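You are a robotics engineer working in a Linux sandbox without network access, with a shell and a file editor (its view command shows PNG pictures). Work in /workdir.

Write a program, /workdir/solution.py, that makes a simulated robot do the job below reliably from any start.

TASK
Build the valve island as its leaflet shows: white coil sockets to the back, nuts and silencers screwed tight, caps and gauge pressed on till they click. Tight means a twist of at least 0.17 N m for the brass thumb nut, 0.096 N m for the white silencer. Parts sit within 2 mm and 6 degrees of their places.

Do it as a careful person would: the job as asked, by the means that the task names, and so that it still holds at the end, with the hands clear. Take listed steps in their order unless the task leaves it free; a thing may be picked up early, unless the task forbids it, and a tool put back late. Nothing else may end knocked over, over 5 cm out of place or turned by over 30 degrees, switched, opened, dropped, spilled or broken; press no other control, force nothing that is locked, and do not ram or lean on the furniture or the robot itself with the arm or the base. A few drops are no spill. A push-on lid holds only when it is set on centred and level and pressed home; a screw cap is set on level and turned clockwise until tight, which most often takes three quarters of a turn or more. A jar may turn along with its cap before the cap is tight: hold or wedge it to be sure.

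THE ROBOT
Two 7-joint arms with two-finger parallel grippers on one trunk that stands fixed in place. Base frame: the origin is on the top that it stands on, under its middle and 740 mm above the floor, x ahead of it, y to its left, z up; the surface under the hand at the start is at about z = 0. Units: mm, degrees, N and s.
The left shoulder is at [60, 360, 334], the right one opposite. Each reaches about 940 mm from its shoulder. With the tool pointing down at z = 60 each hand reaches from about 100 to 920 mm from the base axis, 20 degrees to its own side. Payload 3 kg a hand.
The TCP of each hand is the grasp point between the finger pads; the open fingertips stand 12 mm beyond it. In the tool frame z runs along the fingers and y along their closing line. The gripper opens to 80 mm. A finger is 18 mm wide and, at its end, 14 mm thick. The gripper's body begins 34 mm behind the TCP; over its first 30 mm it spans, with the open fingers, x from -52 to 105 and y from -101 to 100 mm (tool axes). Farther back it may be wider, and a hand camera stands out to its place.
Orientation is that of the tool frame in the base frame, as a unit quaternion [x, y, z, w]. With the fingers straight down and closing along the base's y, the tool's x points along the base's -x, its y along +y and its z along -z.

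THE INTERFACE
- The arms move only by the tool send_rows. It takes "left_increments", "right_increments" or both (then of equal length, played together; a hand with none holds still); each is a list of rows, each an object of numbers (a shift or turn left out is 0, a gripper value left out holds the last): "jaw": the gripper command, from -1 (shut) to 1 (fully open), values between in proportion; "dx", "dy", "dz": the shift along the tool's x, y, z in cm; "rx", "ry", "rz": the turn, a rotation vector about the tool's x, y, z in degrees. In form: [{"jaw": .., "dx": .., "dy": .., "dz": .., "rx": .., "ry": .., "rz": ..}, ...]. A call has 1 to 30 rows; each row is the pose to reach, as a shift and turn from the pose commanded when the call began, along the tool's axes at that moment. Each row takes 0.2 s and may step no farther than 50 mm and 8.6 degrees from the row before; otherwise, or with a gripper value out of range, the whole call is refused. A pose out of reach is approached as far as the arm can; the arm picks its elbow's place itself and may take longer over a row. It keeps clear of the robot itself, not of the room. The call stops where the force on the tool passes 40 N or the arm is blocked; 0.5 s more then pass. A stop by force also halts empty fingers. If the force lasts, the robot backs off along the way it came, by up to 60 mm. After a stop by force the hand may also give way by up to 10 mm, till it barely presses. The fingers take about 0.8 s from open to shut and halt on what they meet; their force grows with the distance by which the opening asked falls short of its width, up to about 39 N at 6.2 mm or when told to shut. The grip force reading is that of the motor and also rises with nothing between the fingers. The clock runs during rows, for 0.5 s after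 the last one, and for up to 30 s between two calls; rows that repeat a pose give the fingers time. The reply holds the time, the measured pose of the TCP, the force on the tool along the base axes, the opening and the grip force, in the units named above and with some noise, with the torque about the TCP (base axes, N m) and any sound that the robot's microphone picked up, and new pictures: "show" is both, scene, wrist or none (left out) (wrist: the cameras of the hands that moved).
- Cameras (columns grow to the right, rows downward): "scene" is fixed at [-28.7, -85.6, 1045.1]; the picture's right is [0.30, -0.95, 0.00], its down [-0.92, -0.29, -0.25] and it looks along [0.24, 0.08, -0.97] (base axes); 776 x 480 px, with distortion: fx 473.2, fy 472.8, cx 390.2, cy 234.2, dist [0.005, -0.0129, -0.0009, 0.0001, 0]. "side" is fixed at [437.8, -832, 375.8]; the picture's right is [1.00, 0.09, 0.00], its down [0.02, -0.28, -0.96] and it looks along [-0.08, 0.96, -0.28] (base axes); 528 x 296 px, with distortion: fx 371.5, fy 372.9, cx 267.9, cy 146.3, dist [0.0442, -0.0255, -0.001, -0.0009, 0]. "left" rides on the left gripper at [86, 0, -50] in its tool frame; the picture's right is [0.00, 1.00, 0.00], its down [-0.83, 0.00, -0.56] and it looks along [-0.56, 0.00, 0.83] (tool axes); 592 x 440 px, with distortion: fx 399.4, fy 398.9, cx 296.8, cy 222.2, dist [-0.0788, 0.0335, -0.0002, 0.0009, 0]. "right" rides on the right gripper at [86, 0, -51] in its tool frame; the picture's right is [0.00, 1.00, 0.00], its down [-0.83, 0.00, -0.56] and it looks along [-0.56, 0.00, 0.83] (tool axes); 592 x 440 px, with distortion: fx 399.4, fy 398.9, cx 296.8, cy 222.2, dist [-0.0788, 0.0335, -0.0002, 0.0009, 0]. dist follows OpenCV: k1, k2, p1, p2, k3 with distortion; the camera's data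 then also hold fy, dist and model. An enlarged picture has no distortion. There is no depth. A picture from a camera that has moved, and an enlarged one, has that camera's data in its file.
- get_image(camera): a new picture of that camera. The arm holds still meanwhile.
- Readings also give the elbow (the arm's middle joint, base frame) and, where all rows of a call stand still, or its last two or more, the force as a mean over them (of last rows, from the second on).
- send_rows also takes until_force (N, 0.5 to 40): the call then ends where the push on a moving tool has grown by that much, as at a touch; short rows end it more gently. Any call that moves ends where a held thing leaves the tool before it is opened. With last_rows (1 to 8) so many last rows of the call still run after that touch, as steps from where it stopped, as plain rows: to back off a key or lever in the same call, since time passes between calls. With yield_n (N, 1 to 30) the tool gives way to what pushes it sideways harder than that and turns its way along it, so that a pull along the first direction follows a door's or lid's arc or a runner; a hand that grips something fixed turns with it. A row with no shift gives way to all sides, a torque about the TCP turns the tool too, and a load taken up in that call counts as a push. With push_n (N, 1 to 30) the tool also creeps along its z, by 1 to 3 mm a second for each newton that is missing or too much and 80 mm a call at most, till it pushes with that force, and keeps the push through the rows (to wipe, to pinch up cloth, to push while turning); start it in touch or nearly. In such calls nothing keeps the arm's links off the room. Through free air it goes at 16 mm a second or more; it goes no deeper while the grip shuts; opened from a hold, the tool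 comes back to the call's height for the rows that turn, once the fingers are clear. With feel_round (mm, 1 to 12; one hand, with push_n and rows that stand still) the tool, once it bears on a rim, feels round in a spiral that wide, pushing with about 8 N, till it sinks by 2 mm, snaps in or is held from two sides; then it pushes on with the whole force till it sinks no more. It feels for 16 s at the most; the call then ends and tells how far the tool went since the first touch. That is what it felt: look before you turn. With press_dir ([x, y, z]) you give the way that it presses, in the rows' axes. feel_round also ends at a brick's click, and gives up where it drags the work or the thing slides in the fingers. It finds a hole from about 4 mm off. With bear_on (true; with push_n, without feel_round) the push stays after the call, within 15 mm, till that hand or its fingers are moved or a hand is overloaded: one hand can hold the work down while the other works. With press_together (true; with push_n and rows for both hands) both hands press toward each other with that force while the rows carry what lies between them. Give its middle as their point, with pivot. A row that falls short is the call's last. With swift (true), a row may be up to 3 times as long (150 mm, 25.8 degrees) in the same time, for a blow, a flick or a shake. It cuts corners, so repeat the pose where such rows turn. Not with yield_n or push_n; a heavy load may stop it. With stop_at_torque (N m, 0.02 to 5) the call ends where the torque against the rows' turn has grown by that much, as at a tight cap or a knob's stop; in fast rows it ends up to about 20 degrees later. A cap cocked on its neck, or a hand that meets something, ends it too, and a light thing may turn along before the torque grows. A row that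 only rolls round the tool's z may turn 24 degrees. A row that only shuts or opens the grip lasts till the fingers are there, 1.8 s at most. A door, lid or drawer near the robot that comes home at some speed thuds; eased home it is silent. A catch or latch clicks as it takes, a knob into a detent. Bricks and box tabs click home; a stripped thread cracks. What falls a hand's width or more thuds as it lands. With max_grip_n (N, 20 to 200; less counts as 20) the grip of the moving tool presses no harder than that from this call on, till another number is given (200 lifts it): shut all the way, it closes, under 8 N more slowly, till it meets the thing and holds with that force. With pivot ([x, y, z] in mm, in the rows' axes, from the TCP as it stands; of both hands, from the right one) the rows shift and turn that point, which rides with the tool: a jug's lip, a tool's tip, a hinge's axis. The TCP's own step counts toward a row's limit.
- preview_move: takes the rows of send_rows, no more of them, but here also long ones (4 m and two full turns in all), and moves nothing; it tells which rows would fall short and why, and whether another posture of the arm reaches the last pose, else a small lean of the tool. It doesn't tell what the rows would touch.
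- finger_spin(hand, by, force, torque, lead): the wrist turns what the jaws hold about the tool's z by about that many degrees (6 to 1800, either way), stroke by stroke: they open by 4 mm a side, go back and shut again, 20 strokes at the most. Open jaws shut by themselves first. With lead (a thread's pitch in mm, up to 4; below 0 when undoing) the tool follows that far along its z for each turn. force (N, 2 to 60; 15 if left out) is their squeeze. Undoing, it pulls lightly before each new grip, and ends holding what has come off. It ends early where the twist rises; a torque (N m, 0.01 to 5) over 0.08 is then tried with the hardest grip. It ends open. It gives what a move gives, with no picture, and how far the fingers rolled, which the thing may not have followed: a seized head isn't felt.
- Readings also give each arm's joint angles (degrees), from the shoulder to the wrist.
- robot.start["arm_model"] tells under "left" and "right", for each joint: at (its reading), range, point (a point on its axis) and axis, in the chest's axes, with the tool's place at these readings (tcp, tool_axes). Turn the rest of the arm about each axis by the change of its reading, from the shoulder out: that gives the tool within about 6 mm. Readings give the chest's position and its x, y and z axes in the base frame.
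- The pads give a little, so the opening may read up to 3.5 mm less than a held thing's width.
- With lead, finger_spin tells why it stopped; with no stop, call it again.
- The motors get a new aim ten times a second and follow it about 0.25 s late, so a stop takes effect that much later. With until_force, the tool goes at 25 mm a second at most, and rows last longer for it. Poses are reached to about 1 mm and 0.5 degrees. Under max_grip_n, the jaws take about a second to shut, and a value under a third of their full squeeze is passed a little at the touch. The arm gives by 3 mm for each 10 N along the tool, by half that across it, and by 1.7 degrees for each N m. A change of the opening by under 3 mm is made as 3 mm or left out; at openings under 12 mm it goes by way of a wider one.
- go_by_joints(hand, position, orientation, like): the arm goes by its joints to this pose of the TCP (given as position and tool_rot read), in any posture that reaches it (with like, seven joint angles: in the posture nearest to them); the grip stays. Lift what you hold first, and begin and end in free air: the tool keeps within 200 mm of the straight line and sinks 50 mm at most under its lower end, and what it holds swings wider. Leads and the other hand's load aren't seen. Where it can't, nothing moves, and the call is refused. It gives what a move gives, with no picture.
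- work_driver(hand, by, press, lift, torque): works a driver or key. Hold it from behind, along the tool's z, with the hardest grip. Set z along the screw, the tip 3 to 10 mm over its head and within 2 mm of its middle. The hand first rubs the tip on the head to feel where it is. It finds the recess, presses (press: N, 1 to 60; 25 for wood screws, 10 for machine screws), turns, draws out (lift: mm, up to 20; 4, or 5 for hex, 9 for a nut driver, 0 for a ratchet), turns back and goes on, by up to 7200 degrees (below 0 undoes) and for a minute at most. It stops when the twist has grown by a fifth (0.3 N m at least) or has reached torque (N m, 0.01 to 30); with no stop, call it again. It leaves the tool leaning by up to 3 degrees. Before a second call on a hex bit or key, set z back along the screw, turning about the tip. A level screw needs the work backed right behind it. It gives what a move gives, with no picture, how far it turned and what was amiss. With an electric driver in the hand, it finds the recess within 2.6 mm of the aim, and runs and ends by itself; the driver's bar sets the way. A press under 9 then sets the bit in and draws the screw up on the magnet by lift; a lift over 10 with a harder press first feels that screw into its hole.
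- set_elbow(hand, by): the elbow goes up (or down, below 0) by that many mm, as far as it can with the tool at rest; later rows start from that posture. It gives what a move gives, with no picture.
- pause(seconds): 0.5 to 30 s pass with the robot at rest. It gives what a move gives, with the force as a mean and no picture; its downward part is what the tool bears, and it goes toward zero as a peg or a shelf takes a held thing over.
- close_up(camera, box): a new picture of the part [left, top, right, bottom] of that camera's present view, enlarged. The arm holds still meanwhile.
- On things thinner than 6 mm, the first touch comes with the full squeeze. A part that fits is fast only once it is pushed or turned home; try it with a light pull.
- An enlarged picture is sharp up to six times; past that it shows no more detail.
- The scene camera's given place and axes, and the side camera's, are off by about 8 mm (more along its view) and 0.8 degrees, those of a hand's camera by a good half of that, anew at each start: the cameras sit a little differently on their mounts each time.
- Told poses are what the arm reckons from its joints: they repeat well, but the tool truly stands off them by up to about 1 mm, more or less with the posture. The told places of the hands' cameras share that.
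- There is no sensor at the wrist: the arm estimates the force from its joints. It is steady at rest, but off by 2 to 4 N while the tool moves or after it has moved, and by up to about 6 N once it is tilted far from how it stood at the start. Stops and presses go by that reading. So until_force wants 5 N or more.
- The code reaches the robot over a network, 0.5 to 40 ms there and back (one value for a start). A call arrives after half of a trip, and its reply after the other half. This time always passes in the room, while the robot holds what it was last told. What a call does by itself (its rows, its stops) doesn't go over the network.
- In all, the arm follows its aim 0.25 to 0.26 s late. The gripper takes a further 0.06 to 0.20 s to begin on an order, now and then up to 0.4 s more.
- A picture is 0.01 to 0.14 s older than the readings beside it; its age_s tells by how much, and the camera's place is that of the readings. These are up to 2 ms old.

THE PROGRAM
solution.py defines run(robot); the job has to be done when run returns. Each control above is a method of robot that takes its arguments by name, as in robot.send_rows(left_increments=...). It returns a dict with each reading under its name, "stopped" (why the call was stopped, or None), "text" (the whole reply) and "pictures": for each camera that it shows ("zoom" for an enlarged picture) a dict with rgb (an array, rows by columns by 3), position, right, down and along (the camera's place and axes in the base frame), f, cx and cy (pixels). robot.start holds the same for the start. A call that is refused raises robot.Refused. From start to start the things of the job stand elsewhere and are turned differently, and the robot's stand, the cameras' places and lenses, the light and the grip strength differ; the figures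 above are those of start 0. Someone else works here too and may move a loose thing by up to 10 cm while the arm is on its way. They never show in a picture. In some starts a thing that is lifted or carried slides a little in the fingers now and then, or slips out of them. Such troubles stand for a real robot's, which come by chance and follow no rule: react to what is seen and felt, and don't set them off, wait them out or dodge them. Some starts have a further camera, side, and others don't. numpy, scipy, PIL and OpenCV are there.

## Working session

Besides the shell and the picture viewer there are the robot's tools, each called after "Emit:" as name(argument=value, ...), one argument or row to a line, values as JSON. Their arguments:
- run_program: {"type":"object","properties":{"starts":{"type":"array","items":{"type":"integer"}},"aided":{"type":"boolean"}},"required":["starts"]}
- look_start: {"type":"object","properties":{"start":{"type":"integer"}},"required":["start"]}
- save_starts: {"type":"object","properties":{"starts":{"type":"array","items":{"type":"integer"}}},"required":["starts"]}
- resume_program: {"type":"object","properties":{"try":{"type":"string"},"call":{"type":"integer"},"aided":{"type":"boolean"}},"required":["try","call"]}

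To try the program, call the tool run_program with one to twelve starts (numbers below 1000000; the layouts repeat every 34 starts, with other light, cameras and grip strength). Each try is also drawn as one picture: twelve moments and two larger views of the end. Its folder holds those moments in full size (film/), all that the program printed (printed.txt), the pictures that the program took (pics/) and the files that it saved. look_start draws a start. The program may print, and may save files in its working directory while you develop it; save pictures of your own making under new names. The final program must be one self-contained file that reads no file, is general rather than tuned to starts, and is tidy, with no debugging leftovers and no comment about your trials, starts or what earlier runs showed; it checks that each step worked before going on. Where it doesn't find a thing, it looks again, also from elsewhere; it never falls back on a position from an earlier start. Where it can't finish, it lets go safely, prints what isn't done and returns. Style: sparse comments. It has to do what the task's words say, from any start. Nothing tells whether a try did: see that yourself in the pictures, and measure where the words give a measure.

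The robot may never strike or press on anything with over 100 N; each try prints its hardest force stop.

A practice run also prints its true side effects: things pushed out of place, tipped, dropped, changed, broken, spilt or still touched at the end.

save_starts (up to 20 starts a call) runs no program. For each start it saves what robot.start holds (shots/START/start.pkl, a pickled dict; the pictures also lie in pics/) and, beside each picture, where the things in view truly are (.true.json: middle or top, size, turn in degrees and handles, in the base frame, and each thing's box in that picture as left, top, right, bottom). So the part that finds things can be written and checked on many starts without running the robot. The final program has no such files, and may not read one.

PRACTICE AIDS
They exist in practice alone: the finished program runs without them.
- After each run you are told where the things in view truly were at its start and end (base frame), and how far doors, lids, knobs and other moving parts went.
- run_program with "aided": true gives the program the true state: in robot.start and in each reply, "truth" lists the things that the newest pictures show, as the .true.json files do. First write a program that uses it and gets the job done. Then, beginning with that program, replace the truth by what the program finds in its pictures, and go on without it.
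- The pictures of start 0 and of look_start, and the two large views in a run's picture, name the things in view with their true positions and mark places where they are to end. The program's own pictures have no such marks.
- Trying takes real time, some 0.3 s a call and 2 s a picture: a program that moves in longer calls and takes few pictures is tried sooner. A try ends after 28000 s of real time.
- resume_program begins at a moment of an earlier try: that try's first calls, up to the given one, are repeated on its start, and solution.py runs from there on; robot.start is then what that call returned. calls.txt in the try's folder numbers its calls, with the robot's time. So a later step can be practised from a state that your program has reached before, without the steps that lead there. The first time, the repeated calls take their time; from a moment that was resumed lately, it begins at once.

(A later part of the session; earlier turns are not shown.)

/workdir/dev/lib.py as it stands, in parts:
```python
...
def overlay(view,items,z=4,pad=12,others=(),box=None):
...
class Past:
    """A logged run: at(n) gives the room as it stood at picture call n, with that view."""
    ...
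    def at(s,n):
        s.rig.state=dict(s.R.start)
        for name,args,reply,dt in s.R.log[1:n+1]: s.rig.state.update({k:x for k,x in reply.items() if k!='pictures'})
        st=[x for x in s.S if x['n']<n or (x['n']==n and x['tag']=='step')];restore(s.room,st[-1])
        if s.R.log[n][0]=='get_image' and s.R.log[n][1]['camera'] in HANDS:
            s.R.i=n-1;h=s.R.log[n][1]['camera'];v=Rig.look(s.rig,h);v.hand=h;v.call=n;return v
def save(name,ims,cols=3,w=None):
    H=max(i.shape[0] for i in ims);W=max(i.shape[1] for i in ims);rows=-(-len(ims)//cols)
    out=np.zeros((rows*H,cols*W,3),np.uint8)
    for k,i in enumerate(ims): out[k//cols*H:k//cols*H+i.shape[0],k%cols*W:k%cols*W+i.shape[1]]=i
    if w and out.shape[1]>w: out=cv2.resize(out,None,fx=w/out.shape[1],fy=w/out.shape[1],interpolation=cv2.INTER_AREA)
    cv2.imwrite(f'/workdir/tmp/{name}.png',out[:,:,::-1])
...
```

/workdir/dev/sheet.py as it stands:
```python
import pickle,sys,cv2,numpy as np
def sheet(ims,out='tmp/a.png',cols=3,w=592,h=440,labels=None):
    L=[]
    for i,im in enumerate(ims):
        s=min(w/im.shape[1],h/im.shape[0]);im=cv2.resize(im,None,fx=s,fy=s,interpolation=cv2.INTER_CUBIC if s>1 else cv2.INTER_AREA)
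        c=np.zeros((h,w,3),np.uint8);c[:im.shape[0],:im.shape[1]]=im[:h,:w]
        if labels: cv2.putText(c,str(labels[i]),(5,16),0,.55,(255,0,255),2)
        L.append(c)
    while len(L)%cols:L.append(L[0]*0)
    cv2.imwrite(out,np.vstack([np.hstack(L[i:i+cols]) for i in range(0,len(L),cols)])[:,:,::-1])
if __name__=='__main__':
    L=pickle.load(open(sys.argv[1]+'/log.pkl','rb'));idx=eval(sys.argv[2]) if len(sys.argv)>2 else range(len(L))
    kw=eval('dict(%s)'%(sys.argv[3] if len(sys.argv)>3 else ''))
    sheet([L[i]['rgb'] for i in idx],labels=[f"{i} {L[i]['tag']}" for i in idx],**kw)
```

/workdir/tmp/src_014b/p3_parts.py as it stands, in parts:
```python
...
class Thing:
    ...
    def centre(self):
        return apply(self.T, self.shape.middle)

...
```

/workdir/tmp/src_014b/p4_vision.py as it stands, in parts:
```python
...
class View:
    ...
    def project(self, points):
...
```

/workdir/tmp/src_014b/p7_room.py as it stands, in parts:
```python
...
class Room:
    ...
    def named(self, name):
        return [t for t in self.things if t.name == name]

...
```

Emit:
run_program(
  starts=[93,94,96,97,98,99,100,101,86,72,78,83],
)

```text
start 93: the program ran to its end; ended at 2241 s after 1414 calls; force stops 0; side effects: none; picture: runs/014_start93/film.png
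truly, at the start (base frame, mm): orange seal plate middle [360.0, 279.0, 17.0], turned -106.0 degrees; orange seal plate middle [346.0, 229.0, 17.0], turned -106.0 degrees; orange seal plate middle [332.0, 179.0, 17.0], turned -106.0 degrees; orange seal plate middle [318.0, 129.0, 17.0], turned -106.0 degrees; blue valve middle [221.0, 306.0, 35.0], turned 127.0 degrees; red valve middle [222.0, 177.0, 35.0], turned 12.0 degrees; green valve middle [113.0, 31.0, 35.0], turned 78.0 degrees; black blanking block middle [415.0, 380.0, 16.0], turned -124.0 degrees; clamp bar middle [406.0, 185.0, 18.0], turned -106.0 degrees; solenoid coil middle [224.0, -144.0, 14.0], turned -88.0 degrees; solenoid coil middle [242.0, -321.0, 14.0], turned -114.0 degrees; solenoid coil middle [325.0, -470.0, 14.0], turned -33.0 degrees; brass thumb nut middle [162.0, -51.0, 8.0], turned -15.0 degrees; brass thumb nut middle [211.0, -371.0, 8.0], turned -136.0 degrees; yellow coil cap middle [134.0, -162.0, 7.0], turned -15.0 degrees; yellow coil cap middle [318.0, -246.0, 7.0], turned 93.0 degrees
truly, at the end (base frame, mm): orange seal plate middle [293.0, -53.0, 31.0], turned -90.0 degrees; orange seal plate middle [293.0, -19.0, 31.0], turned -90.0 degrees; orange seal plate middle [293.0, -121.0, 30.0], turned 89.0 degrees; orange seal plate middle [293.0, -87.0, 31.0], turned -90.0 degrees; blue valve middle [293.0, -19.0, 68.0], turned -90.0 degrees; red valve middle [293.0, -53.0, 68.0], turned -90.0 degrees; green valve middle [293.0, -121.0, 67.0], turned -90.0 degrees; black blanking block middle [293.0, -87.0, 49.0], turned 90.0 degrees; clamp bar middle [278.0, -70.0, 69.0], turned 90.0 degrees; solenoid coil middle [310.0, -54.0, 79.0], turned -91.0 degrees; solenoid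 coil middle [311.0, -121.0, 79.0], turned -90.0 degrees; solenoid coil middle [311.0, -20.0, 79.0], turned -89.0 degrees; brass thumb nut middle [278.0, 18.0, 80.0], turned 54.0 degrees; brass thumb nut middle [278.0, -158.0, 80.0], turned 105.0 degrees; yellow coil cap middle [306.0, -19.0, 100.0], turned -17.0 degrees; yellow coil cap middle [306.0, -53.0, 100.0], turned 78.0 degrees
nut: the nut slipped out of the fingers
coil: the coil was not gripped
coil: the coil is not where it was
coil: the coil is not home
coil: the coil slipped out of the fingers
coil: the coil slipped out of the fingers
coil: the coil slipped out of the fingers
coil: the coil slipped out of the fingers
silencer: the silencer slipped out of the fingers
wall 3328 cpu 153

start 94: the program ran to its end; ended at 1891 s after 1280 calls; force stops 0; side effects: none; picture: runs/014_start94/film.png
truly, at the start (base frame, mm): orange seal plate middle [280.0, 262.0, 17.0], turned -85.0 degrees; orange seal plate middle [284.0, 210.0, 17.0], turned -85.0 degrees; orange seal plate middle [289.0, 158.0, 17.0], turned -85.0 degrees; orange seal plate middle [294.0, 106.0, 17.0], turned -85.0 degrees; blue valve middle [323.0, 342.0, 35.0], turned -19.0 degrees; red valve middle [432.0, -27.0, 35.0], turned -172.0 degrees; green valve middle [90.0, 41.0, 35.0], turned 82.0 degrees; black blanking block middle [35.0, 161.0, 16.0], turned 171.0 degrees; clamp bar middle [356.0, 190.0, 18.0], turned -85.0 degrees; solenoid coil middle [189.0, -209.0, 14.0], turned -103.0 degrees; solenoid coil middle [277.0, -270.0, 14.0], turned -125.0 degrees; solenoid coil middle [185.0, -273.0, 14.0], turned -76.0 degrees; brass thumb nut middle [436.0, -125.0, 8.0], turned -154.0 degrees; brass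 thumb nut middle [122.0, -204.0, 8.0], turned 167.0 degrees; yellow coil cap middle [350.0, -83.0, 7.0], turned -128.0 degrees; yellow coil cap middle [350.0, -351.0, 7.0], turned 96.0 degrees
truly, at the end (base frame, mm): orange seal plate middle [293.0, -121.0, 30.0], turned -91.0 degrees; orange seal plate middle [293.0, -87.0, 31.0], turned -89.0 degrees; orange seal plate middle [293.0, -53.0, 31.0], turned -90.0 degrees; orange seal plate middle [293.0, -19.0, 31.0], turned -90.0 degrees; blue valve middle [293.0, -19.0, 68.0], turned -90.0 degrees; red valve middle [293.0, -53.0, 68.0], turned -90.0 degrees; green valve middle [293.0, -121.0, 67.0], turned -90.0 degrees; black blanking block middle [293.0, -87.0, 49.0], turned -90.0 degrees; clamp bar middle [278.0, -69.0, 69.0], turned 90.0 degrees; solenoid coil middle [311.0, -121.0, 79.0], turned -90.0 degrees; solenoid coil middle [311.0, -19.0, 79.0], turned -90.0 degrees; solenoid coil middle [311.0, -53.0, 79.0], turned -90.0 degrees; brass thumb nut middle [278.0, 18.0, 80.0], turned -141.0 degrees; brass thumb nut middle [278.0, -158.0, 80.0], turned 124.0 degrees; yellow coil cap middle [306.0, -19.0, 100.0], turned -171.0 degrees; yellow coil cap middle [306.0, -53.0, 100.0], turned 112.0 degrees
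Clearing the way: the silencer was not gripped
Clearing the way: no room for the fingers at the silencer
Clearing the way: the silencer was not gripped
Clearing the way: no room for the fingers at the silencer
nut: the coil is not where it was
wall 3120 cpu 147

start 96: the program ran to its end; ended at 1924 s after 1383 calls; force stops 0; side effects: none; picture: runs/014_start96/film.png
truly, at the start (base frame, mm): orange seal plate middle [387.0, 327.0, 17.0], turned -99.0 degrees; orange seal plate middle [380.0, 276.0, 17.0], turned -99.0 degrees; orange seal plate middle [372.0, 224.0, 17.0], turned -99.0 degrees; orange seal plate middle [364.0, 173.0, 17.0], turned -99.0 degrees; blue valve middle [414.0, -9.0, 35.0], turned -70.0 degrees; red valve middle [165.0, -118.0, 35.0], turned -103.0 degrees; green valve middle [94.0, 209.0, 35.0], turned 53.0 degrees; black blanking block middle [209.0, 106.0, 16.0], turned -79.0 degrees; clamp bar middle [445.0, 239.0, 18.0], turned -99.0 degrees; solenoid coil middle [277.0, -255.0, 14.0], turned 152.0 degrees; solenoid coil middle [190.0, -261.0, 14.0], turned -94.0 degrees; solenoid coil middle [301.0, -388.0, 14.0], turned -86.0 degrees; brass thumb nut middle [418.0, -71.0, 8.0], turned 1.0 degrees; brass thumb nut middle [199.0, -324.0, 8.0], turned -77.0 degrees; yellow coil cap middle [121.0, -168.0, 7.0], turned 13.0 degrees; yellow coil cap middle [350.0, -347.0, 7.0], turned 90.0 degrees
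truly, at the end (base frame, mm): orange seal plate middle [293.0, -121.0, 30.0], turned 90.0 degrees; orange seal plate middle [293.0, -87.0, 31.0], turned -89.0 degrees; orange seal plate middle [293.0, -53.0, 31.0], turned -90.0 degrees; orange seal plate middle [293.0, -19.0, 31.0], turned -90.0 degrees; blue valve middle [293.0, -19.0, 68.0], turned -90.0 degrees; red valve middle [293.0, -53.0, 68.0], turned -90.0 degrees; green valve middle [293.0, -121.0, 67.0], turned -90.0 degrees; black blanking block middle [293.0, -87.0, 49.0], turned -91.0 degrees; clamp bar middle [278.0, -70.0, 69.0], turned 90.0 degrees; solenoid coil middle [311.0, -54.0, 79.0], turned -90.0 degrees; solenoid coil middle [310.0, -121.0, 79.0], turned -90.0 degrees; solenoid coil middle [310.0, -19.0, 79.0], turned -90.0 degrees; brass thumb nut middle [278.0, 18.0, 80.0], turned -101.0 degrees; brass thumb nut middle [278.0, -158.0, 80.0], turned -91.0 degrees; yellow coil cap middle [306.0, -19.0, 100.0], turned 13.0 degrees; yellow coil cap middle [306.0, -121.0, 100.0], turned 90.0 degrees
Clearing the way: the silencer was not gripped
red valve: the silencer is not where it was
gauge: the hand met something at the gauge
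wall 3046 cpu 141

start 97: the program ran to its end; ended at 2085 s after 1062 calls; force stops 0; side effects: none; picture: runs/014_start97/film.png
truly, at the start (base frame, mm): orange seal plate middle [312.0, 685.0, 17.0], turned -88.0 degrees; orange seal plate middle [313.0, 633.0, 17.0], turned -88.0 degrees; orange seal plate middle [315.0, 581.0, 17.0], turned -88.0 degrees; orange seal plate middle [316.0, 529.0, 17.0], turned -88.0 degrees; blue valve middle [141.0, 684.0, 35.0], turned -75.0 degrees; red valve middle [225.0, 523.0, 35.0], turned -64.0 degrees; green valve middle [297.0, 795.0, 35.0], turned -172.0 degrees; black blanking block middle [450.0, 621.0, 16.0], turned 159.0 degrees; clamp bar middle [384.0, 608.0, 18.0], turned -88.0 degrees; solenoid coil middle [368.0, 297.0, 14.0], turned 18.0 degrees; solenoid coil middle [168.0, 46.0, 14.0], turned -78.0 degrees; solenoid coil middle [348.0, -28.0, 14.0], turned 42.0 degrees; brass thumb nut middle [214.0, 289.0, 8.0], turned -3.0 degrees; brass thumb nut middle [311.0, 137.0, 8.0], turned 123.0 degrees; yellow coil cap middle [422.0, 294.0, 7.0], turned 85.0 degrees; yellow coil cap middle [268.0, 35.0, 7.0], turned -46.0 degrees
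truly, at the end (base frame, mm): orange seal plate middle [293.0, 381.0, 31.0], turned -90.0 degrees; orange seal plate middle [293.0, 347.0, 31.0], turned -90.0 degrees; orange seal plate middle [293.0, 313.0, 31.0], turned -91.0 degrees; orange seal plate middle [293.0, 279.0, 30.0], turned -90.0 degrees; blue valve middle [293.0, 381.0, 68.0], turned -89.0 degrees; red valve middle [293.0, 347.0, 68.0], turned -89.0 degrees; green valve middle [293.0, 279.0, 67.0], turned -90.0 degrees; black blanking block middle [293.0, 313.0, 49.0], turned 90.0 degrees; clamp bar middle [278.0, 330.0, 69.0], turned 90.0 degrees; solenoid coil middle [311.0, 347.0, 79.0], turned -89.0 degrees; solenoid coil middle [311.0, 279.0, 79.0], turned -91.0 degrees; solenoid coil middle [310.0, 381.0, 79.0], turned -90.0 degrees; brass thumb nut middle [278.0, 418.0, 80.0], turned 74.0 degrees; brass thumb nut middle [278.0, 242.0, 80.0], turned -165.0 degrees; yellow coil cap middle [306.0, 347.0, 100.0], turned 131.0 degrees; yellow coil cap middle [306.0, 381.0, 100.0], turned -62.0 degrees
blue valve: no way to set the blue valve down
red valve: no way to set the red valve down
bar: there is no free way for the arm
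nut: the nut slipped out of the fingers
coil: the coil slipped out of the fingers
gauge: there is no free way for the arm
wall 3785 cpu 169

start 98: the program ran to its end; ended at 1866 s after 1524 calls; force stops 0; side effects: none; picture: runs/014_start98/film.png
truly, at the start (base frame, mm): orange seal plate middle [342.0, 473.0, 17.0], turned -80.0 degrees; orange seal plate middle [351.0, 421.0, 17.0], turned -80.0 degrees; orange seal plate middle [360.0, 370.0, 17.0], turned -80.0 degrees; orange seal plate middle [369.0, 319.0, 17.0], turned -80.0 degrees; blue valve middle [232.0, 311.0, 35.0], turned -94.0 degrees; red valve middle [103.0, 591.0, 35.0], turned 155.0 degrees; green valve middle [332.0, 625.0, 35.0], turned -167.0 degrees; black blanking block middle [176.0, 217.0, 16.0], turned 153.0 degrees; clamp bar middle [424.0, 408.0, 18.0], turned -80.0 degrees; solenoid coil middle [225.0, -28.0, 14.0], turned -66.0 degrees; solenoid coil middle [223.0, -97.0, 14.0], turned -130.0 degrees; solenoid coil middle [345.0, -255.0, 14.0], turned 166.0 degrees; brass thumb nut middle [356.0, 24.0, 8.0], turned 88.0 degrees; brass thumb nut middle [214.0, -212.0, 8.0], turned 138.0 degrees; yellow coil cap middle [159.0, -35.0, 7.0], turned 111.0 degrees; yellow coil cap middle [355.0, -120.0, 7.0], turned 68.0 degrees
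truly, at the end (base frame, mm): orange seal plate middle [293.0, 113.0, 31.0], turned -90.0 degrees; orange seal plate middle [293.0, 79.0, 30.0], turned -90.0 degrees; orange seal plate middle [293.0, 147.0, 31.0], turned 90.0 degrees; orange seal plate middle [293.0, 181.0, 31.0], turned 90.0 degrees; blue valve middle [293.0, 181.0, 68.0], turned -89.0 degrees; red valve middle [293.0, 147.0, 68.0], turned -89.0 degrees; green valve middle [293.0, 79.0, 67.0], turned -90.0 degrees; black blanking block middle [293.0, 113.0, 49.0], turned 90.0 degrees; clamp bar middle [278.0, 130.0, 69.0], turned 90.0 degrees; solenoid coil middle [311.0, 79.0, 79.0], turned -90.0 degrees; solenoid coil middle [311.0, 182.0, 79.0], turned -90.0 degrees; solenoid coil middle [311.0, 148.0, 79.0], turned -89.0 degrees; brass thumb nut middle [278.0, 218.0, 81.0], turned 122.0 degrees; brass thumb nut middle [278.0, 42.0, 80.0], turned 114.0 degrees; yellow coil cap middle [306.0, 79.0, 100.0], turned -9.0 degrees; yellow coil cap middle [306.0, 147.0, 100.0], turned 174.0 degrees
red valve: there is no free way for the arm
red valve: there is no free way for the arm
red valve: there is no free way for the arm
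red valve: there is no free way for the arm
red valve: there is no free way for the arm
red valve: there is no free way for the arm
red valve: there is no free way for the arm
coil: the coil is not home
wall 3478 cpu 144

start 99: the program ran to its end; ended at 1756 s after 1033 calls; force stops 0; side effects: none; picture: runs/014_start99/film.png
truly, at the start (base frame, mm): orange seal plate middle [349.0, 439.0, 17.0], turned -90.0 degrees; orange seal plate middle [349.0, 387.0, 17.0], turned -90.0 degrees; orange seal plate middle [349.0, 335.0, 17.0], turned -90.0 degrees; orange seal plate middle [350.0, 283.0, 17.0], turned -90.0 degrees; blue valve middle [255.0, 432.0, 35.0], turned -171.0 degrees; red valve middle [395.0, 8.0, 35.0], turned 131.0 degrees; green valve middle [129.0, 195.0, 35.0], turned -107.0 degrees; black blanking block middle [515.0, 396.0, 16.0], turned -41.0 degrees; clamp bar middle [419.0, 361.0, 18.0], turned -90.0 degrees; solenoid coil middle [418.0, -106.0, 14.0], turned -111.0 degrees; solenoid coil middle [170.0, -201.0, 14.0], turned -88.0 degrees; solenoid coil middle [289.0, -353.0, 14.0], turned 75.0 degrees; brass thumb nut middle [433.0, -49.0, 8.0], turned 69.0 degrees; brass thumb nut middle [309.0, -154.0, 8.0], turned 78.0 degrees; yellow coil cap middle [356.0, -179.0, 7.0], turned -43.0 degrees; yellow coil cap middle [278.0, -222.0, 7.0], turned 112.0 degrees
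truly, at the end (base frame, mm): orange seal plate middle [293.0, -21.0, 30.0], turned -90.0 degrees; orange seal plate middle [293.0, 13.0, 31.0], turned 90.0 degrees; orange seal plate middle [293.0, 47.0, 31.0], turned -90.0 degrees; orange seal plate middle [293.0, 81.0, 31.0], turned -89.0 degrees; blue valve middle [293.0, 81.0, 67.0], turned -90.0 degrees; red valve middle [293.0, 47.0, 67.0], turned -90.0 degrees; green valve middle [293.0, -21.0, 67.0], turned -90.0 degrees; black blanking block middle [293.0, 13.0, 49.0], turned -90.0 degrees; clamp bar middle [278.0, 30.0, 69.0], turned 90.0 degrees; solenoid coil middle [310.0, 81.0, 79.0], turned -90.0 degrees; solenoid coil middle [310.0, 47.0, 79.0], turned -90.0 degrees; solenoid coil middle [310.0, -21.0, 79.0], turned -90.0 degrees; brass thumb nut middle [278.0, 118.0, 80.0], turned 118.0 degrees; brass thumb nut middle [278.0, -58.0, 80.0], turned 60.0 degrees; yellow coil cap middle [306.0, -21.0, 100.0], turned -44.0 degrees; yellow coil cap middle [306.0, 47.0, 100.0], turned 158.0 degrees
nut: the nut slipped out of the fingers
nut: the nut was not gripped
nut: the nut is not where it was
wall 3311 cpu 124

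start 100: the program ran to its end; ended at 1959 s after 1249 calls; force stops 1, the hardest at 45 N; side effects: none; picture: runs/014_start100/film.png
truly, at the start (base frame, mm): orange seal plate middle [325.0, 534.0, 17.0], turned -87.0 degrees; orange seal plate middle [328.0, 482.0, 17.0], turned -87.0 degrees; orange seal plate middle [331.0, 430.0, 17.0], turned -87.0 degrees; orange seal plate middle [334.0, 378.0, 17.0], turned -87.0 degrees; blue valve middle [494.0, 444.0, 35.0], turned 54.0 degrees; red valve middle [237.0, 409.0, 35.0], turned 153.0 degrees; green valve middle [182.0, 248.0, 35.0], turned 20.0 degrees; black blanking block middle [388.0, 90.0, 16.0], turned 130.0 degrees; clamp bar middle [400.0, 460.0, 18.0], turned -87.0 degrees; solenoid coil middle [258.0, -66.0, 14.0], turned -110.0 degrees; solenoid coil middle [302.0, -117.0, 14.0], turned -129.0 degrees; solenoid coil middle [182.0, -166.0, 14.0], turned -107.0 degrees; brass thumb nut middle [170.0, 17.0, 8.0], turned -123.0 degrees; brass thumb nut middle [163.0, -43.0, 8.0], turned 73.0 degrees; yellow coil cap middle [418.0, 32.0, 7.0], turned -136.0 degrees; yellow coil cap middle [359.0, -51.0, 7.0], turned 58.0 degrees
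truly, at the end (base frame, mm): orange seal plate middle [293.0, 147.0, 31.0], turned 90.0 degrees; orange seal plate middle [293.0, 113.0, 31.0], turned 91.0 degrees; orange seal plate middle [293.0, 79.0, 30.0], turned -90.0 degrees; orange seal plate middle [293.0, 181.0, 31.0], turned -90.0 degrees; blue valve middle [293.0, 181.0, 68.0], turned -90.0 degrees; red valve middle [293.0, 148.0, 68.0], turned -90.0 degrees; green valve middle [293.0, 79.0, 67.0], turned -89.0 degrees; black blanking block middle [293.0, 113.0, 49.0], turned -90.0 degrees; clamp bar middle [278.0, 130.0, 69.0], turned 90.0 degrees; solenoid coil middle [311.0, 181.0, 79.0], turned -90.0 degrees; solenoid coil middle [310.0, 148.0, 79.0], turned -90.0 degrees; solenoid coil middle [311.0, 79.0, 79.0], turned -90.0 degrees; brass thumb nut middle [278.0, 218.0, 80.0], turned -99.0 degrees; brass thumb nut middle [278.0, 42.0, 80.0], turned -7.0 degrees; yellow coil cap middle [306.0, 181.0, 100.0], turned -66.0 degrees; yellow coil cap middle [306.0, 148.0, 100.0], turned 132.0 degrees
Clearing the way: the silencer was not gripped
Clearing the way: the silencer is not where it was
seal: no way to set the seal down
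Putting the seal down: no way to set the seal down
block: the block slipped out of the fingers
blue valve: there is no free way for the arm
red valve: the red valve is not home
wall 3441 cpu 134

start 101: the program ran to its end; ended at 1775 s after 1482 calls; force stops 0; side effects: none; picture: runs/014_start101/film.png
truly, at the start (base frame, mm): orange seal plate middle [363.0, 402.0, 17.0], turned -92.0 degrees; orange seal plate middle [362.0, 350.0, 17.0], turned -92.0 degrees; orange seal plate middle [360.0, 298.0, 17.0], turned -92.0 degrees; orange seal plate middle [359.0, 246.0, 17.0], turned -92.0 degrees; blue valve middle [165.0, 62.0, 35.0], turned 124.0 degrees; red valve middle [432.0, 30.0, 35.0], turned -40.0 degrees; green valve middle [135.0, 234.0, 35.0], turned 75.0 degrees; black blanking block middle [162.0, 144.0, 16.0], turned -3.0 degrees; clamp bar middle [431.0, 322.0, 18.0], turned -92.0 degrees; solenoid coil middle [203.0, -156.0, 14.0], turned 150.0 degrees; solenoid coil middle [247.0, -213.0, 14.0], turned -62.0 degrees; solenoid coil middle [248.0, -288.0, 14.0], turned 106.0 degrees; brass thumb nut middle [395.0, 142.0, 8.0], turned -69.0 degrees; brass thumb nut middle [300.0, -150.0, 8.0], turned -28.0 degrees; yellow coil cap middle [437.0, -28.0, 7.0], turned 63.0 degrees; yellow coil cap middle [334.0, -271.0, 7.0], turned 62.0 degrees
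truly, at the end (base frame, mm): orange seal plate middle [293.0, 13.0, 31.0], turned -90.0 degrees; orange seal plate middle [293.0, -21.0, 30.0], turned -90.0 degrees; orange seal plate middle [293.0, 47.0, 31.0], turned -90.0 degrees; orange seal plate middle [293.0, 81.0, 31.0], turned -91.0 degrees; blue valve middle [293.0, 81.0, 68.0], turned -90.0 degrees; red valve middle [293.0, 47.0, 68.0], turned -90.0 degrees; green valve middle [293.0, -21.0, 67.0], turned -89.0 degrees; black blanking block middle [293.0, 13.0, 49.0], turned 90.0 degrees; clamp bar middle [279.0, 30.0, 69.0], turned 90.0 degrees; solenoid coil middle [311.0, 47.0, 79.0], turned -91.0 degrees; solenoid coil middle [311.0, 81.0, 79.0], turned -90.0 degrees; solenoid coil middle [311.0, -21.0, 79.0], turned -90.0 degrees; brass thumb nut middle [278.0, 118.0, 80.0], turned -22.0 degrees; brass thumb nut middle [278.0, -58.0, 80.0], turned -17.0 degrees; yellow coil cap middle [306.0, 81.0, 100.0], turned 154.0 degrees; yellow coil cap middle [306.0, 47.0, 100.0], turned 122.0 degrees
green valve: the arm cannot go down there
coil: the coil was not gripped
coil: the coil is not where it was
wall 3347 cpu 132

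start 86: the program ran to its end; ended at 1614 s after 788 calls; force stops 0; side effects: none; picture: runs/014_start86/film.png
truly, at the start (base frame, mm): orange seal plate middle [295.0, 347.0, 17.0], turned -98.0 degrees; orange seal plate middle [288.0, 296.0, 17.0], turned -98.0 degrees; orange seal plate middle [280.0, 244.0, 17.0], turned -98.0 degrees; orange seal plate middle [272.0, 193.0, 17.0], turned -98.0 degrees; blue valve middle [194.0, -46.0, 35.0], turned 100.0 degrees; red valve middle [124.0, 98.0, 35.0], turned -55.0 degrees; green valve middle [490.0, 279.0, 35.0], turned -43.0 degrees; black blanking block middle [94.0, 171.0, 16.0], turned 135.0 degrees; clamp bar middle [353.0, 260.0, 18.0], turned -98.0 degrees; solenoid coil middle [373.0, -193.0, 14.0], turned -75.0 degrees; solenoid coil middle [171.0, -224.0, 14.0], turned -128.0 degrees; solenoid coil middle [286.0, -378.0, 14.0], turned 48.0 degrees; brass thumb nut middle [132.0, -123.0, 8.0], turned 129.0 degrees; brass thumb nut middle [304.0, -203.0, 8.0], turned 107.0 degrees; yellow coil cap middle [396.0, -64.0, 7.0], turned 91.0 degrees; yellow coil cap middle [422.0, -158.0, 7.0], turned 57.0 degrees
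truly, at the end (base frame, mm): orange seal plate middle [293.0, -71.0, 30.0], turned -90.0 degrees; orange seal plate middle [293.0, -37.0, 31.0], turned -91.0 degrees; orange seal plate middle [293.0, -3.0, 31.0], turned -91.0 degrees; orange seal plate middle [293.0, 31.0, 31.0], turned -90.0 degrees; blue valve middle [293.0, 31.0, 68.0], turned -90.0 degrees; red valve middle [293.0, -3.0, 68.0], turned -90.0 degrees; green valve middle [293.0, -71.0, 67.0], turned -90.0 degrees; black blanking block middle [293.0, -37.0, 49.0], turned 90.0 degrees; clamp bar middle [278.0, -21.0, 69.0], turned -90.0 degrees; solenoid coil middle [311.0, 30.0, 79.0], turned -90.0 degrees; solenoid coil middle [311.0, -4.0, 79.0], turned -90.0 degrees; solenoid coil middle [310.0, -71.0, 79.0], turned -90.0 degrees; brass thumb nut middle [278.0, 68.0, 80.0], turned 141.0 degrees; brass thumb nut middle [278.0, -108.0, 80.0], turned 133.0 degrees; yellow coil cap middle [306.0, -3.0, 100.0], turned -178.0 degrees; yellow coil cap middle [306.0, 31.0, 100.0], turned 88.0 degrees
wall 2675 cpu 100

start 72: the program ran to its end; ended at 2069 s after 1633 calls; force stops 0; side effects: none; picture: runs/014_start72/film.png
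truly, at the start (base frame, mm): orange seal plate middle [257.0, 763.0, 17.0], turned -83.0 degrees; orange seal plate middle [263.0, 711.0, 17.0], turned -83.0 degrees; orange seal plate middle [269.0, 660.0, 17.0], turned -83.0 degrees; orange seal plate middle [275.0, 608.0, 17.0], turned -83.0 degrees; blue valve middle [92.0, 603.0, 35.0], turned -162.0 degrees; red valve middle [413.0, 592.0, 35.0], turned 141.0 degrees; green valve middle [236.0, 502.0, 35.0], turned 170.0 degrees; black blanking block middle [362.0, 438.0, 16.0], turned -72.0 degrees; clamp bar middle [336.0, 694.0, 18.0], turned -83.0 degrees; solenoid coil middle [277.0, 217.0, 14.0], turned -103.0 degrees; solenoid coil middle [303.0, 166.0, 14.0], turned -97.0 degrees; solenoid coil middle [330.0, 109.0, 14.0], turned -50.0 degrees; brass thumb nut middle [435.0, 296.0, 8.0], turned 49.0 degrees; brass thumb nut middle [193.0, 217.0, 8.0], turned 107.0 degrees; yellow coil cap middle [366.0, 384.0, 7.0], turned 89.0 degrees; yellow coil cap middle [375.0, 158.0, 7.0], turned 92.0 degrees
truly, at the end (base frame, mm): orange seal plate middle [293.0, 481.0, 31.0], turned -90.0 degrees; orange seal plate middle [293.0, 448.0, 31.0], turned -90.0 degrees; orange seal plate middle [293.0, 413.0, 31.0], turned -89.0 degrees; blue valve middle [293.0, 481.0, 67.0], turned -90.0 degrees; red valve middle [293.0, 447.0, 67.0], turned -90.0 degrees; green valve middle [293.0, 379.0, 67.0], turned -90.0 degrees; black blanking block middle [293.0, 413.0, 49.0], turned 90.0 degrees; clamp bar middle [278.0, 430.0, 69.0], turned 90.0 degrees; solenoid coil middle [310.0, 447.0, 79.0], turned -90.0 degrees; solenoid coil middle [311.0, 379.0, 79.0], turned -90.0 degrees; solenoid coil middle [311.0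, 481.0, 79.0], turned -90.0 degrees; brass thumb nut middle [278.0, 518.0, 80.0], turned 54.0 degrees; brass thumb nut middle [278.0, 342.0, 80.0], turned 137.0 degrees; yellow coil cap middle [306.0, 379.0, 100.0], turned 135.0 degrees; yellow coil cap middle [306.0, 481.0, 100.0], turned -103.0 degrees; yellow coil cap middle [306.0, 447.0, 100.0], turned 6.0 degrees
seal: the arm cannot go down there
block: the block slipped out of the fingers
block: the block was not gripped
block: the block is not where it was
nut: the arm cannot go down there
coil: no way to set the coil down
wall 3470 cpu 183

start 78: the program ran to its end; ended at 1237 s after 834 calls; force stops 0; side effects: none; picture: runs/014_start78/film.png
truly, at the start (base frame, mm): orange seal plate middle [368.0, 327.0, 17.0], turned -80.0 degrees; orange seal plate middle [377.0, 276.0, 17.0], turned -80.0 degrees; orange seal plate middle [386.0, 225.0, 17.0], turned -80.0 degrees; orange seal plate middle [395.0, 174.0, 17.0], turned -80.0 degrees; blue valve middle [244.0, 323.0, 35.0], turned 105.0 degrees; red valve middle [314.0, 496.0, 35.0], turned -49.0 degrees; green valve middle [124.0, 47.0, 35.0], turned -80.0 degrees; black blanking block middle [161.0, 301.0, 16.0], turned -175.0 degrees; clamp bar middle [450.0, 263.0, 18.0], turned -80.0 degrees; solenoid coil middle [276.0, -140.0, 14.0], turned -82.0 degrees; solenoid coil middle [223.0, -170.0, 14.0], turned -130.0 degrees; solenoid coil middle [344.0, -322.0, 14.0], turned -55.0 degrees; brass thumb nut middle [431.0, 55.0, 8.0], turned 86.0 degrees; brass thumb nut middle [250.0, -320.0, 8.0], turned 137.0 degrees; yellow coil cap middle [346.0, -13.0, 7.0], turned -47.0 degrees; yellow coil cap middle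 [259.0, -273.0, 7.0], turned -180.0 degrees
truly, at the end (base frame, mm): orange seal plate middle [293.0, -21.0, 31.0], turned -91.0 degrees; orange seal plate middle [293.0, 13.0, 31.0], turned -90.0 degrees; orange seal plate middle [293.0, 47.0, 31.0], turned -91.0 degrees; orange seal plate middle [293.0, 81.0, 31.0], turned 91.0 degrees; blue valve middle [293.0, 81.0, 68.0], turned -90.0 degrees; red valve middle [293.0, 47.0, 68.0], turned -90.0 degrees; green valve middle [293.0, -21.0, 68.0], turned -90.0 degrees; black blanking block middle [161.0, 301.0, 16.0], turned -175.0 degrees; clamp bar middle [450.0, 263.0, 18.0], turned -80.0 degrees; solenoid coil middle [311.0, -20.0, 79.0], turned -91.0 degrees; solenoid coil middle [310.0, 81.0, 79.0], turned -90.0 degrees; solenoid coil middle [310.0, 46.0, 79.0], turned -89.0 degrees; brass thumb nut middle [431.0, 55.0, 8.0], turned 86.0 degrees; brass thumb nut middle [250.0, -320.0, 8.0], turned 137.0 degrees; yellow coil cap middle [306.0, 81.0, 100.0], turned 177.0 degrees; yellow coil cap middle [306.0, -21.0, 100.0], turned 0.0 degrees
block: the hands cannot get at it
block: the hands cannot get at it
FAILED block
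wall 2080 cpu 115

start 83: the program ran to its end; ended at 1643 s after 933 calls; force stops 2, the hardest at 43 N; side effects: none; picture: runs/014_start83/film.png
truly, at the start (base frame, mm): orange seal plate middle [326.0, 418.0, 17.0], turned -83.0 degrees; orange seal plate middle [332.0, 366.0, 17.0], turned -83.0 degrees; orange seal plate middle [338.0, 315.0, 17.0], turned -83.0 degrees; orange seal plate middle [344.0, 263.0, 17.0], turned -83.0 degrees; blue valve middle [297.0, 503.0, 35.0], turned 60.0 degrees; red valve middle [164.0, 123.0, 35.0], turned -71.0 degrees; green valve middle [116.0, 460.0, 35.0], turned 111.0 degrees; black blanking block middle [245.0, 307.0, 16.0], turned 44.0 degrees; clamp bar middle [404.0, 349.0, 18.0], turned -83.0 degrees; solenoid coil middle [253.0, -119.0, 14.0], turned -56.0 degrees; solenoid coil middle [295.0, -191.0, 14.0], turned -75.0 degrees; solenoid coil middle [397.0, -152.0, 14.0], turned -96.0 degrees; brass thumb nut middle [438.0, -5.0, 8.0], turned -75.0 degrees; brass thumb nut middle [219.0, -192.0, 8.0], turned 55.0 degrees; yellow coil cap middle [348.0, 35.0, 7.0], turned 158.0 degrees; yellow coil cap middle [403.0, -76.0, 7.0], turned 109.0 degrees
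truly, at the end (base frame, mm): orange seal plate middle [293.0, 29.0, 31.0], turned 91.0 degrees; orange seal plate middle [293.0, 63.0, 31.0], turned 91.0 degrees; orange seal plate middle [293.0, 97.0, 31.0], turned -90.0 degrees; orange seal plate middle [293.0, 131.0, 31.0], turned -90.0 degrees; blue valve middle [293.0, 130.0, 68.0], turned -90.0 degrees; red valve middle [293.0, 97.0, 68.0], turned -90.0 degrees; green valve middle [293.0, 29.0, 68.0], turned -90.0 degrees; black blanking block middle [309.0, 311.0, 26.0], turned -132.0 degrees; clamp bar middle [404.0, 349.0, 18.0], turned -83.0 degrees; solenoid coil middle [310.0, 30.0, 79.0], turned -89.0 degrees; solenoid coil middle [311.0, 97.0, 79.0], turned -89.0 degrees; solenoid coil middle [311.0, 131.0, 79.0], turned -89.0 degrees; brass thumb nut middle [438.0, -5.0, 8.0], turned -75.0 degrees; brass thumb nut middle [219.0, -192.0, 8.0], turned 55.0 degrees; yellow coil cap middle [306.0, 97.0, 100.0], turned -68.0 degrees; yellow coil cap middle [306.0, 130.0, 100.0], turned -146.0 degrees
block: the block slipped out of the fingers
No block was found.
FAILED block
wall 3355 cpu 287
```

```bash
cd /workdir/dev; cat fin.py; cat d.sh; rm -f ../tmp/a.png; python3 fin.py 014_start{93,94,96,97,98,99,100,101,86,72,78,83}; ls ../runs/014_start83 ../runs/014_start83/film
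```

```text
"""Last hand pictures and end crop of tries."""
from lib import *
ims=[]
for run in sys.argv[1:]:
    d=f'/workdir/runs/{run}';f=sorted(glob.glob(d+'/film/*.png'))[-1];im=cv2.imread(f)[:,:,::-1]
    C=calls(run);S=states(d);v=View(C[0][2]['pictures']['scene']|{'rgb':np.zeros((480,776,3),np.uint8)},Camera())
    k=im.shape[1]/776;c=v.project(apply(S[-1]['island'],(0,0,30)))*k;r=int(90*k)
    x,y=int(c[0]),int(c[1]);crop=cv2.resize(im[max(y-r*6//10,0):y+r*6//10,max(x-r,0):x+r],(520,312),interpolation=cv2.INTER_CUBIC).copy()
    cv2.putText(crop,run,(3,16),0,.55,(255,255,0),1);ims.append(crop)
save('a',ims,3,1600)
#!/bin/bash
# d.sh run from to : dbg lines between call numbers
grep -v "head pan" /workdir/runs/$1/dbg.txt | awk -v a=${2:-0} -v b=${3:-99999} '$1>=a && $1<=b' | sed -e 's/  */ /g' -e 's/\[ /[/g' | cut -c1-${W:-150}
../runs/014_start83:
calls.pkl
calls.txt
dbg.txt
film
film.png
pics
printed.txt
solution.py
states.pkl

../runs/014_start83/film:
00_0s.png
01_50s.png
02_88s.png
03_172s.png
04_279s.png
05_378s.png
06_562s.png
07_751s.png
08_927s.png
09_1153s.png
10_1351s.png
11_1643s.png
```

View /workdir/tmp/a.png

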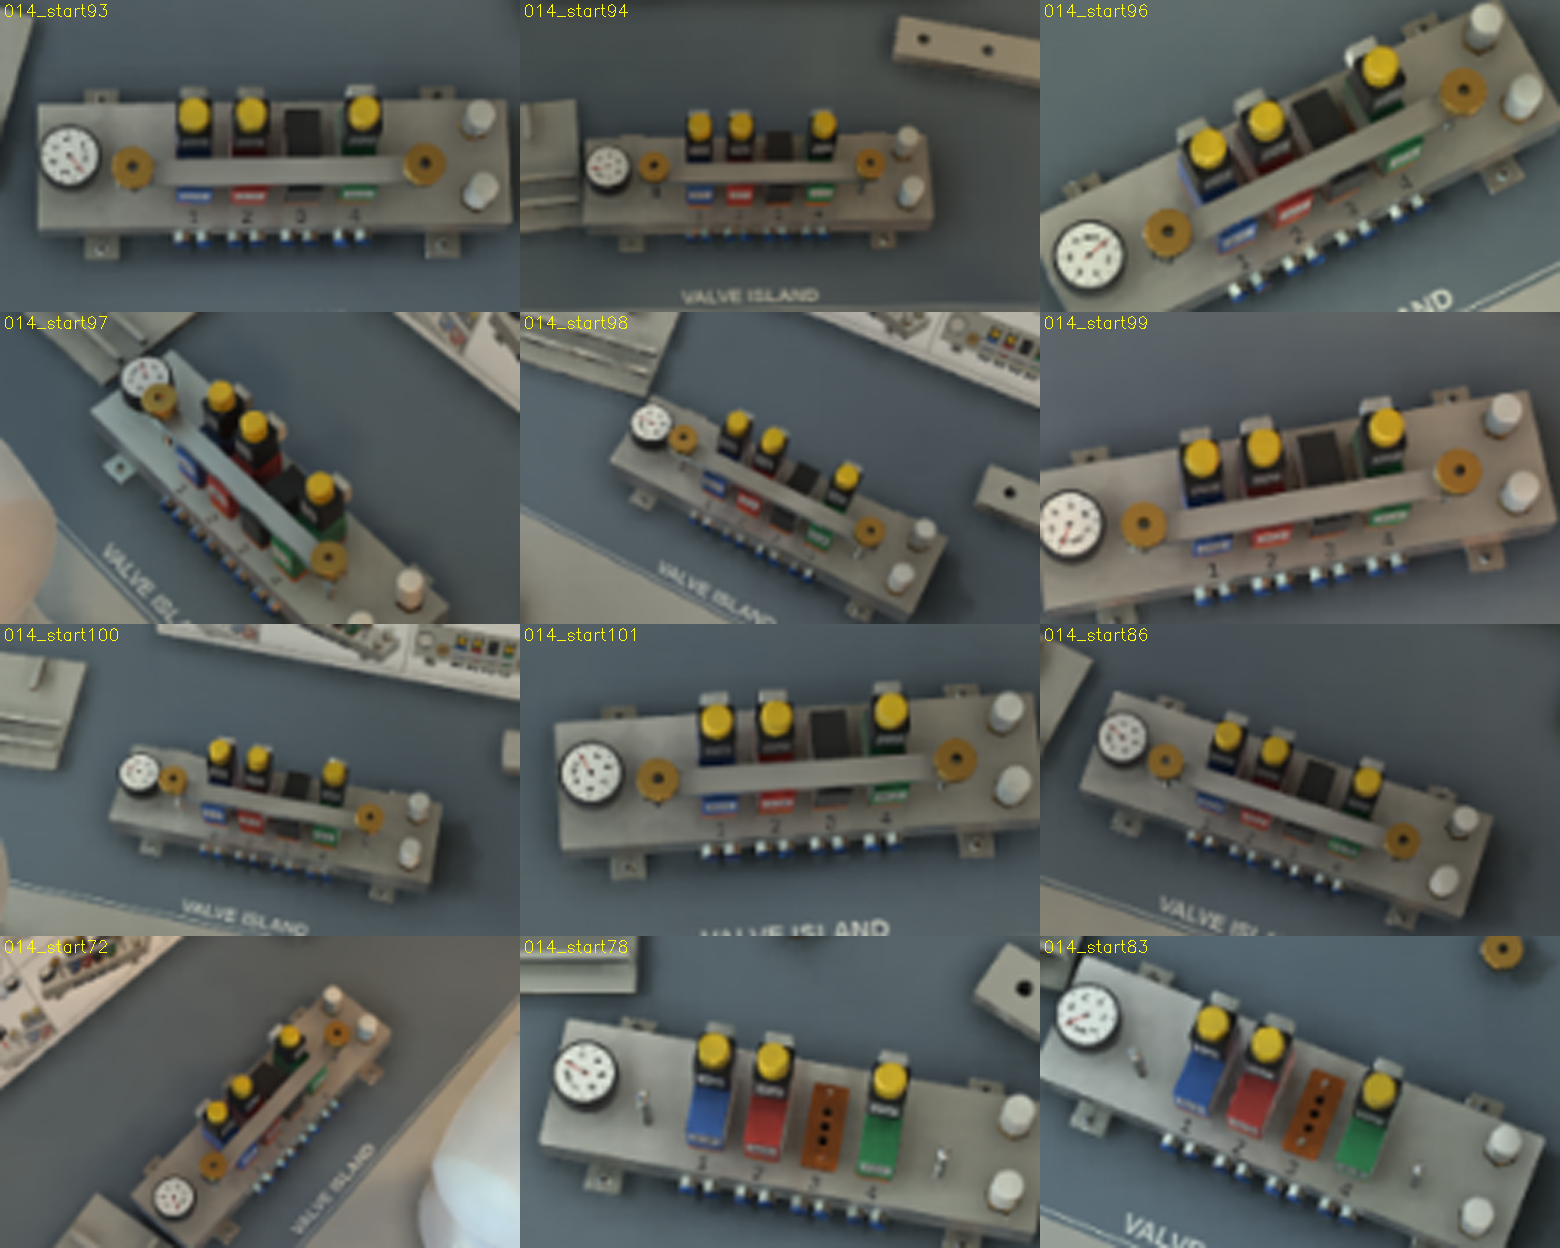

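```bash
cd /workdir/dev; W=190 ./d.sh 014_start83 | sed -n '/STEP block/,/STEP blue/p' | head -70
```

```text
209 STEP block t 319.8
235 plan right at [244. 306. 16.] tilt 0 slant 0 0 w 22 36 lift 0.0 0.0 cost 8.96 to manifold block
241 confirm [1.12 0.96 0.09] 0.7
244 > send_rows {'stopped': 'stopped in row 9 (right hand): the held thing left the tool; the comma', 'stopped in row 9 (right hand)': 'the held thing left the tool; the commanded pose is no
244 TROUBLE the block slipped out of the fingers
244 search block [286.97 294.73 145.69]
249 inspect [287. 295. 15.] None
252 changes [294. 281. 12.]
254 inspect [121. 443. 16.] None
258 inspect [241. 162. 16.] None
267 inspect [300. -82. 16.] None
276 inspect [347. 89. 44.] None
287 inspect [344. 72. 16.] None
296 TROUBLE go_by_joints was refused: it found no way there; nothing moved
301 inspect [248. -407. 26.] None
310 inspect [239. 63. 16.] None
317 found None
317 search block
319 changes [294. 281. 12.]
324 inspect [294. 281. 12.] None
333 inspect [305. -86. 11.] None
338 inspect [360. -371. 26.] None
350 inspect [302. 242. 16.] None
356 TROUBLE go_by_joints was refused: it found no way there; nothing moved
361 inspect [245. -404. 26.] None
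363 inspect [301. -196. 26.] None
381 inspect [416. 285. 16.] None
397 inspect [251. -145. 26.] None
412 inspect [348. -5. 44.] None
416 inspect [344. 129. 16.] None
416 found None
416 STEP blue valve t 764.8
```

```bash
cd /workdir/dev; cat > t132.py <<'E'
from lib import *
P=Past('014_start83');ims=[]
for n in [n for n in P.pics if n in range(245,250) or n in range(320,325) or n in range(346,351)or n in range(378,382)]:
    v=P.at(n)
    if v is None: continue
    c=v.project(np.array([309,311,26.]));print(n,v.eye,c)
    ims.append(overlay(v,[(t.shape,t.T) for t in P.room.named('rack')],z=2,box=np.r_[c-110,c+110]))
print([(t.name,t.centre.round()) for t in P.room.things if np.linalg.norm(t.centre-(309,311,26))<120])
save('a',ims,3)
E
rm -f ../tmp/a.png; timeout 500 python3 t132.py
```

```text
247 [392.11 230.16 223.5 ] [245.69 216.38]
249 [278.98 109.12 223.89] [407.69 318.59]
322 [398.11 216.47 220.51] [229.86 238.97]
324 [409.5  370.74 224.56] [296.3  222.53]
348 [237.46 136.5  224.39] [333.69 315.01]
350 [201.17 127.67 254.21] [451.67 433.61]
378 [351.22 180.75 224.63] [479.07 187.66]
381 [413.82 310.22 262.62] [138.9   94.82]
[('bar', array([404., 348.,  18.])), ('rack', array([360., 342.,   7.]))]
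```

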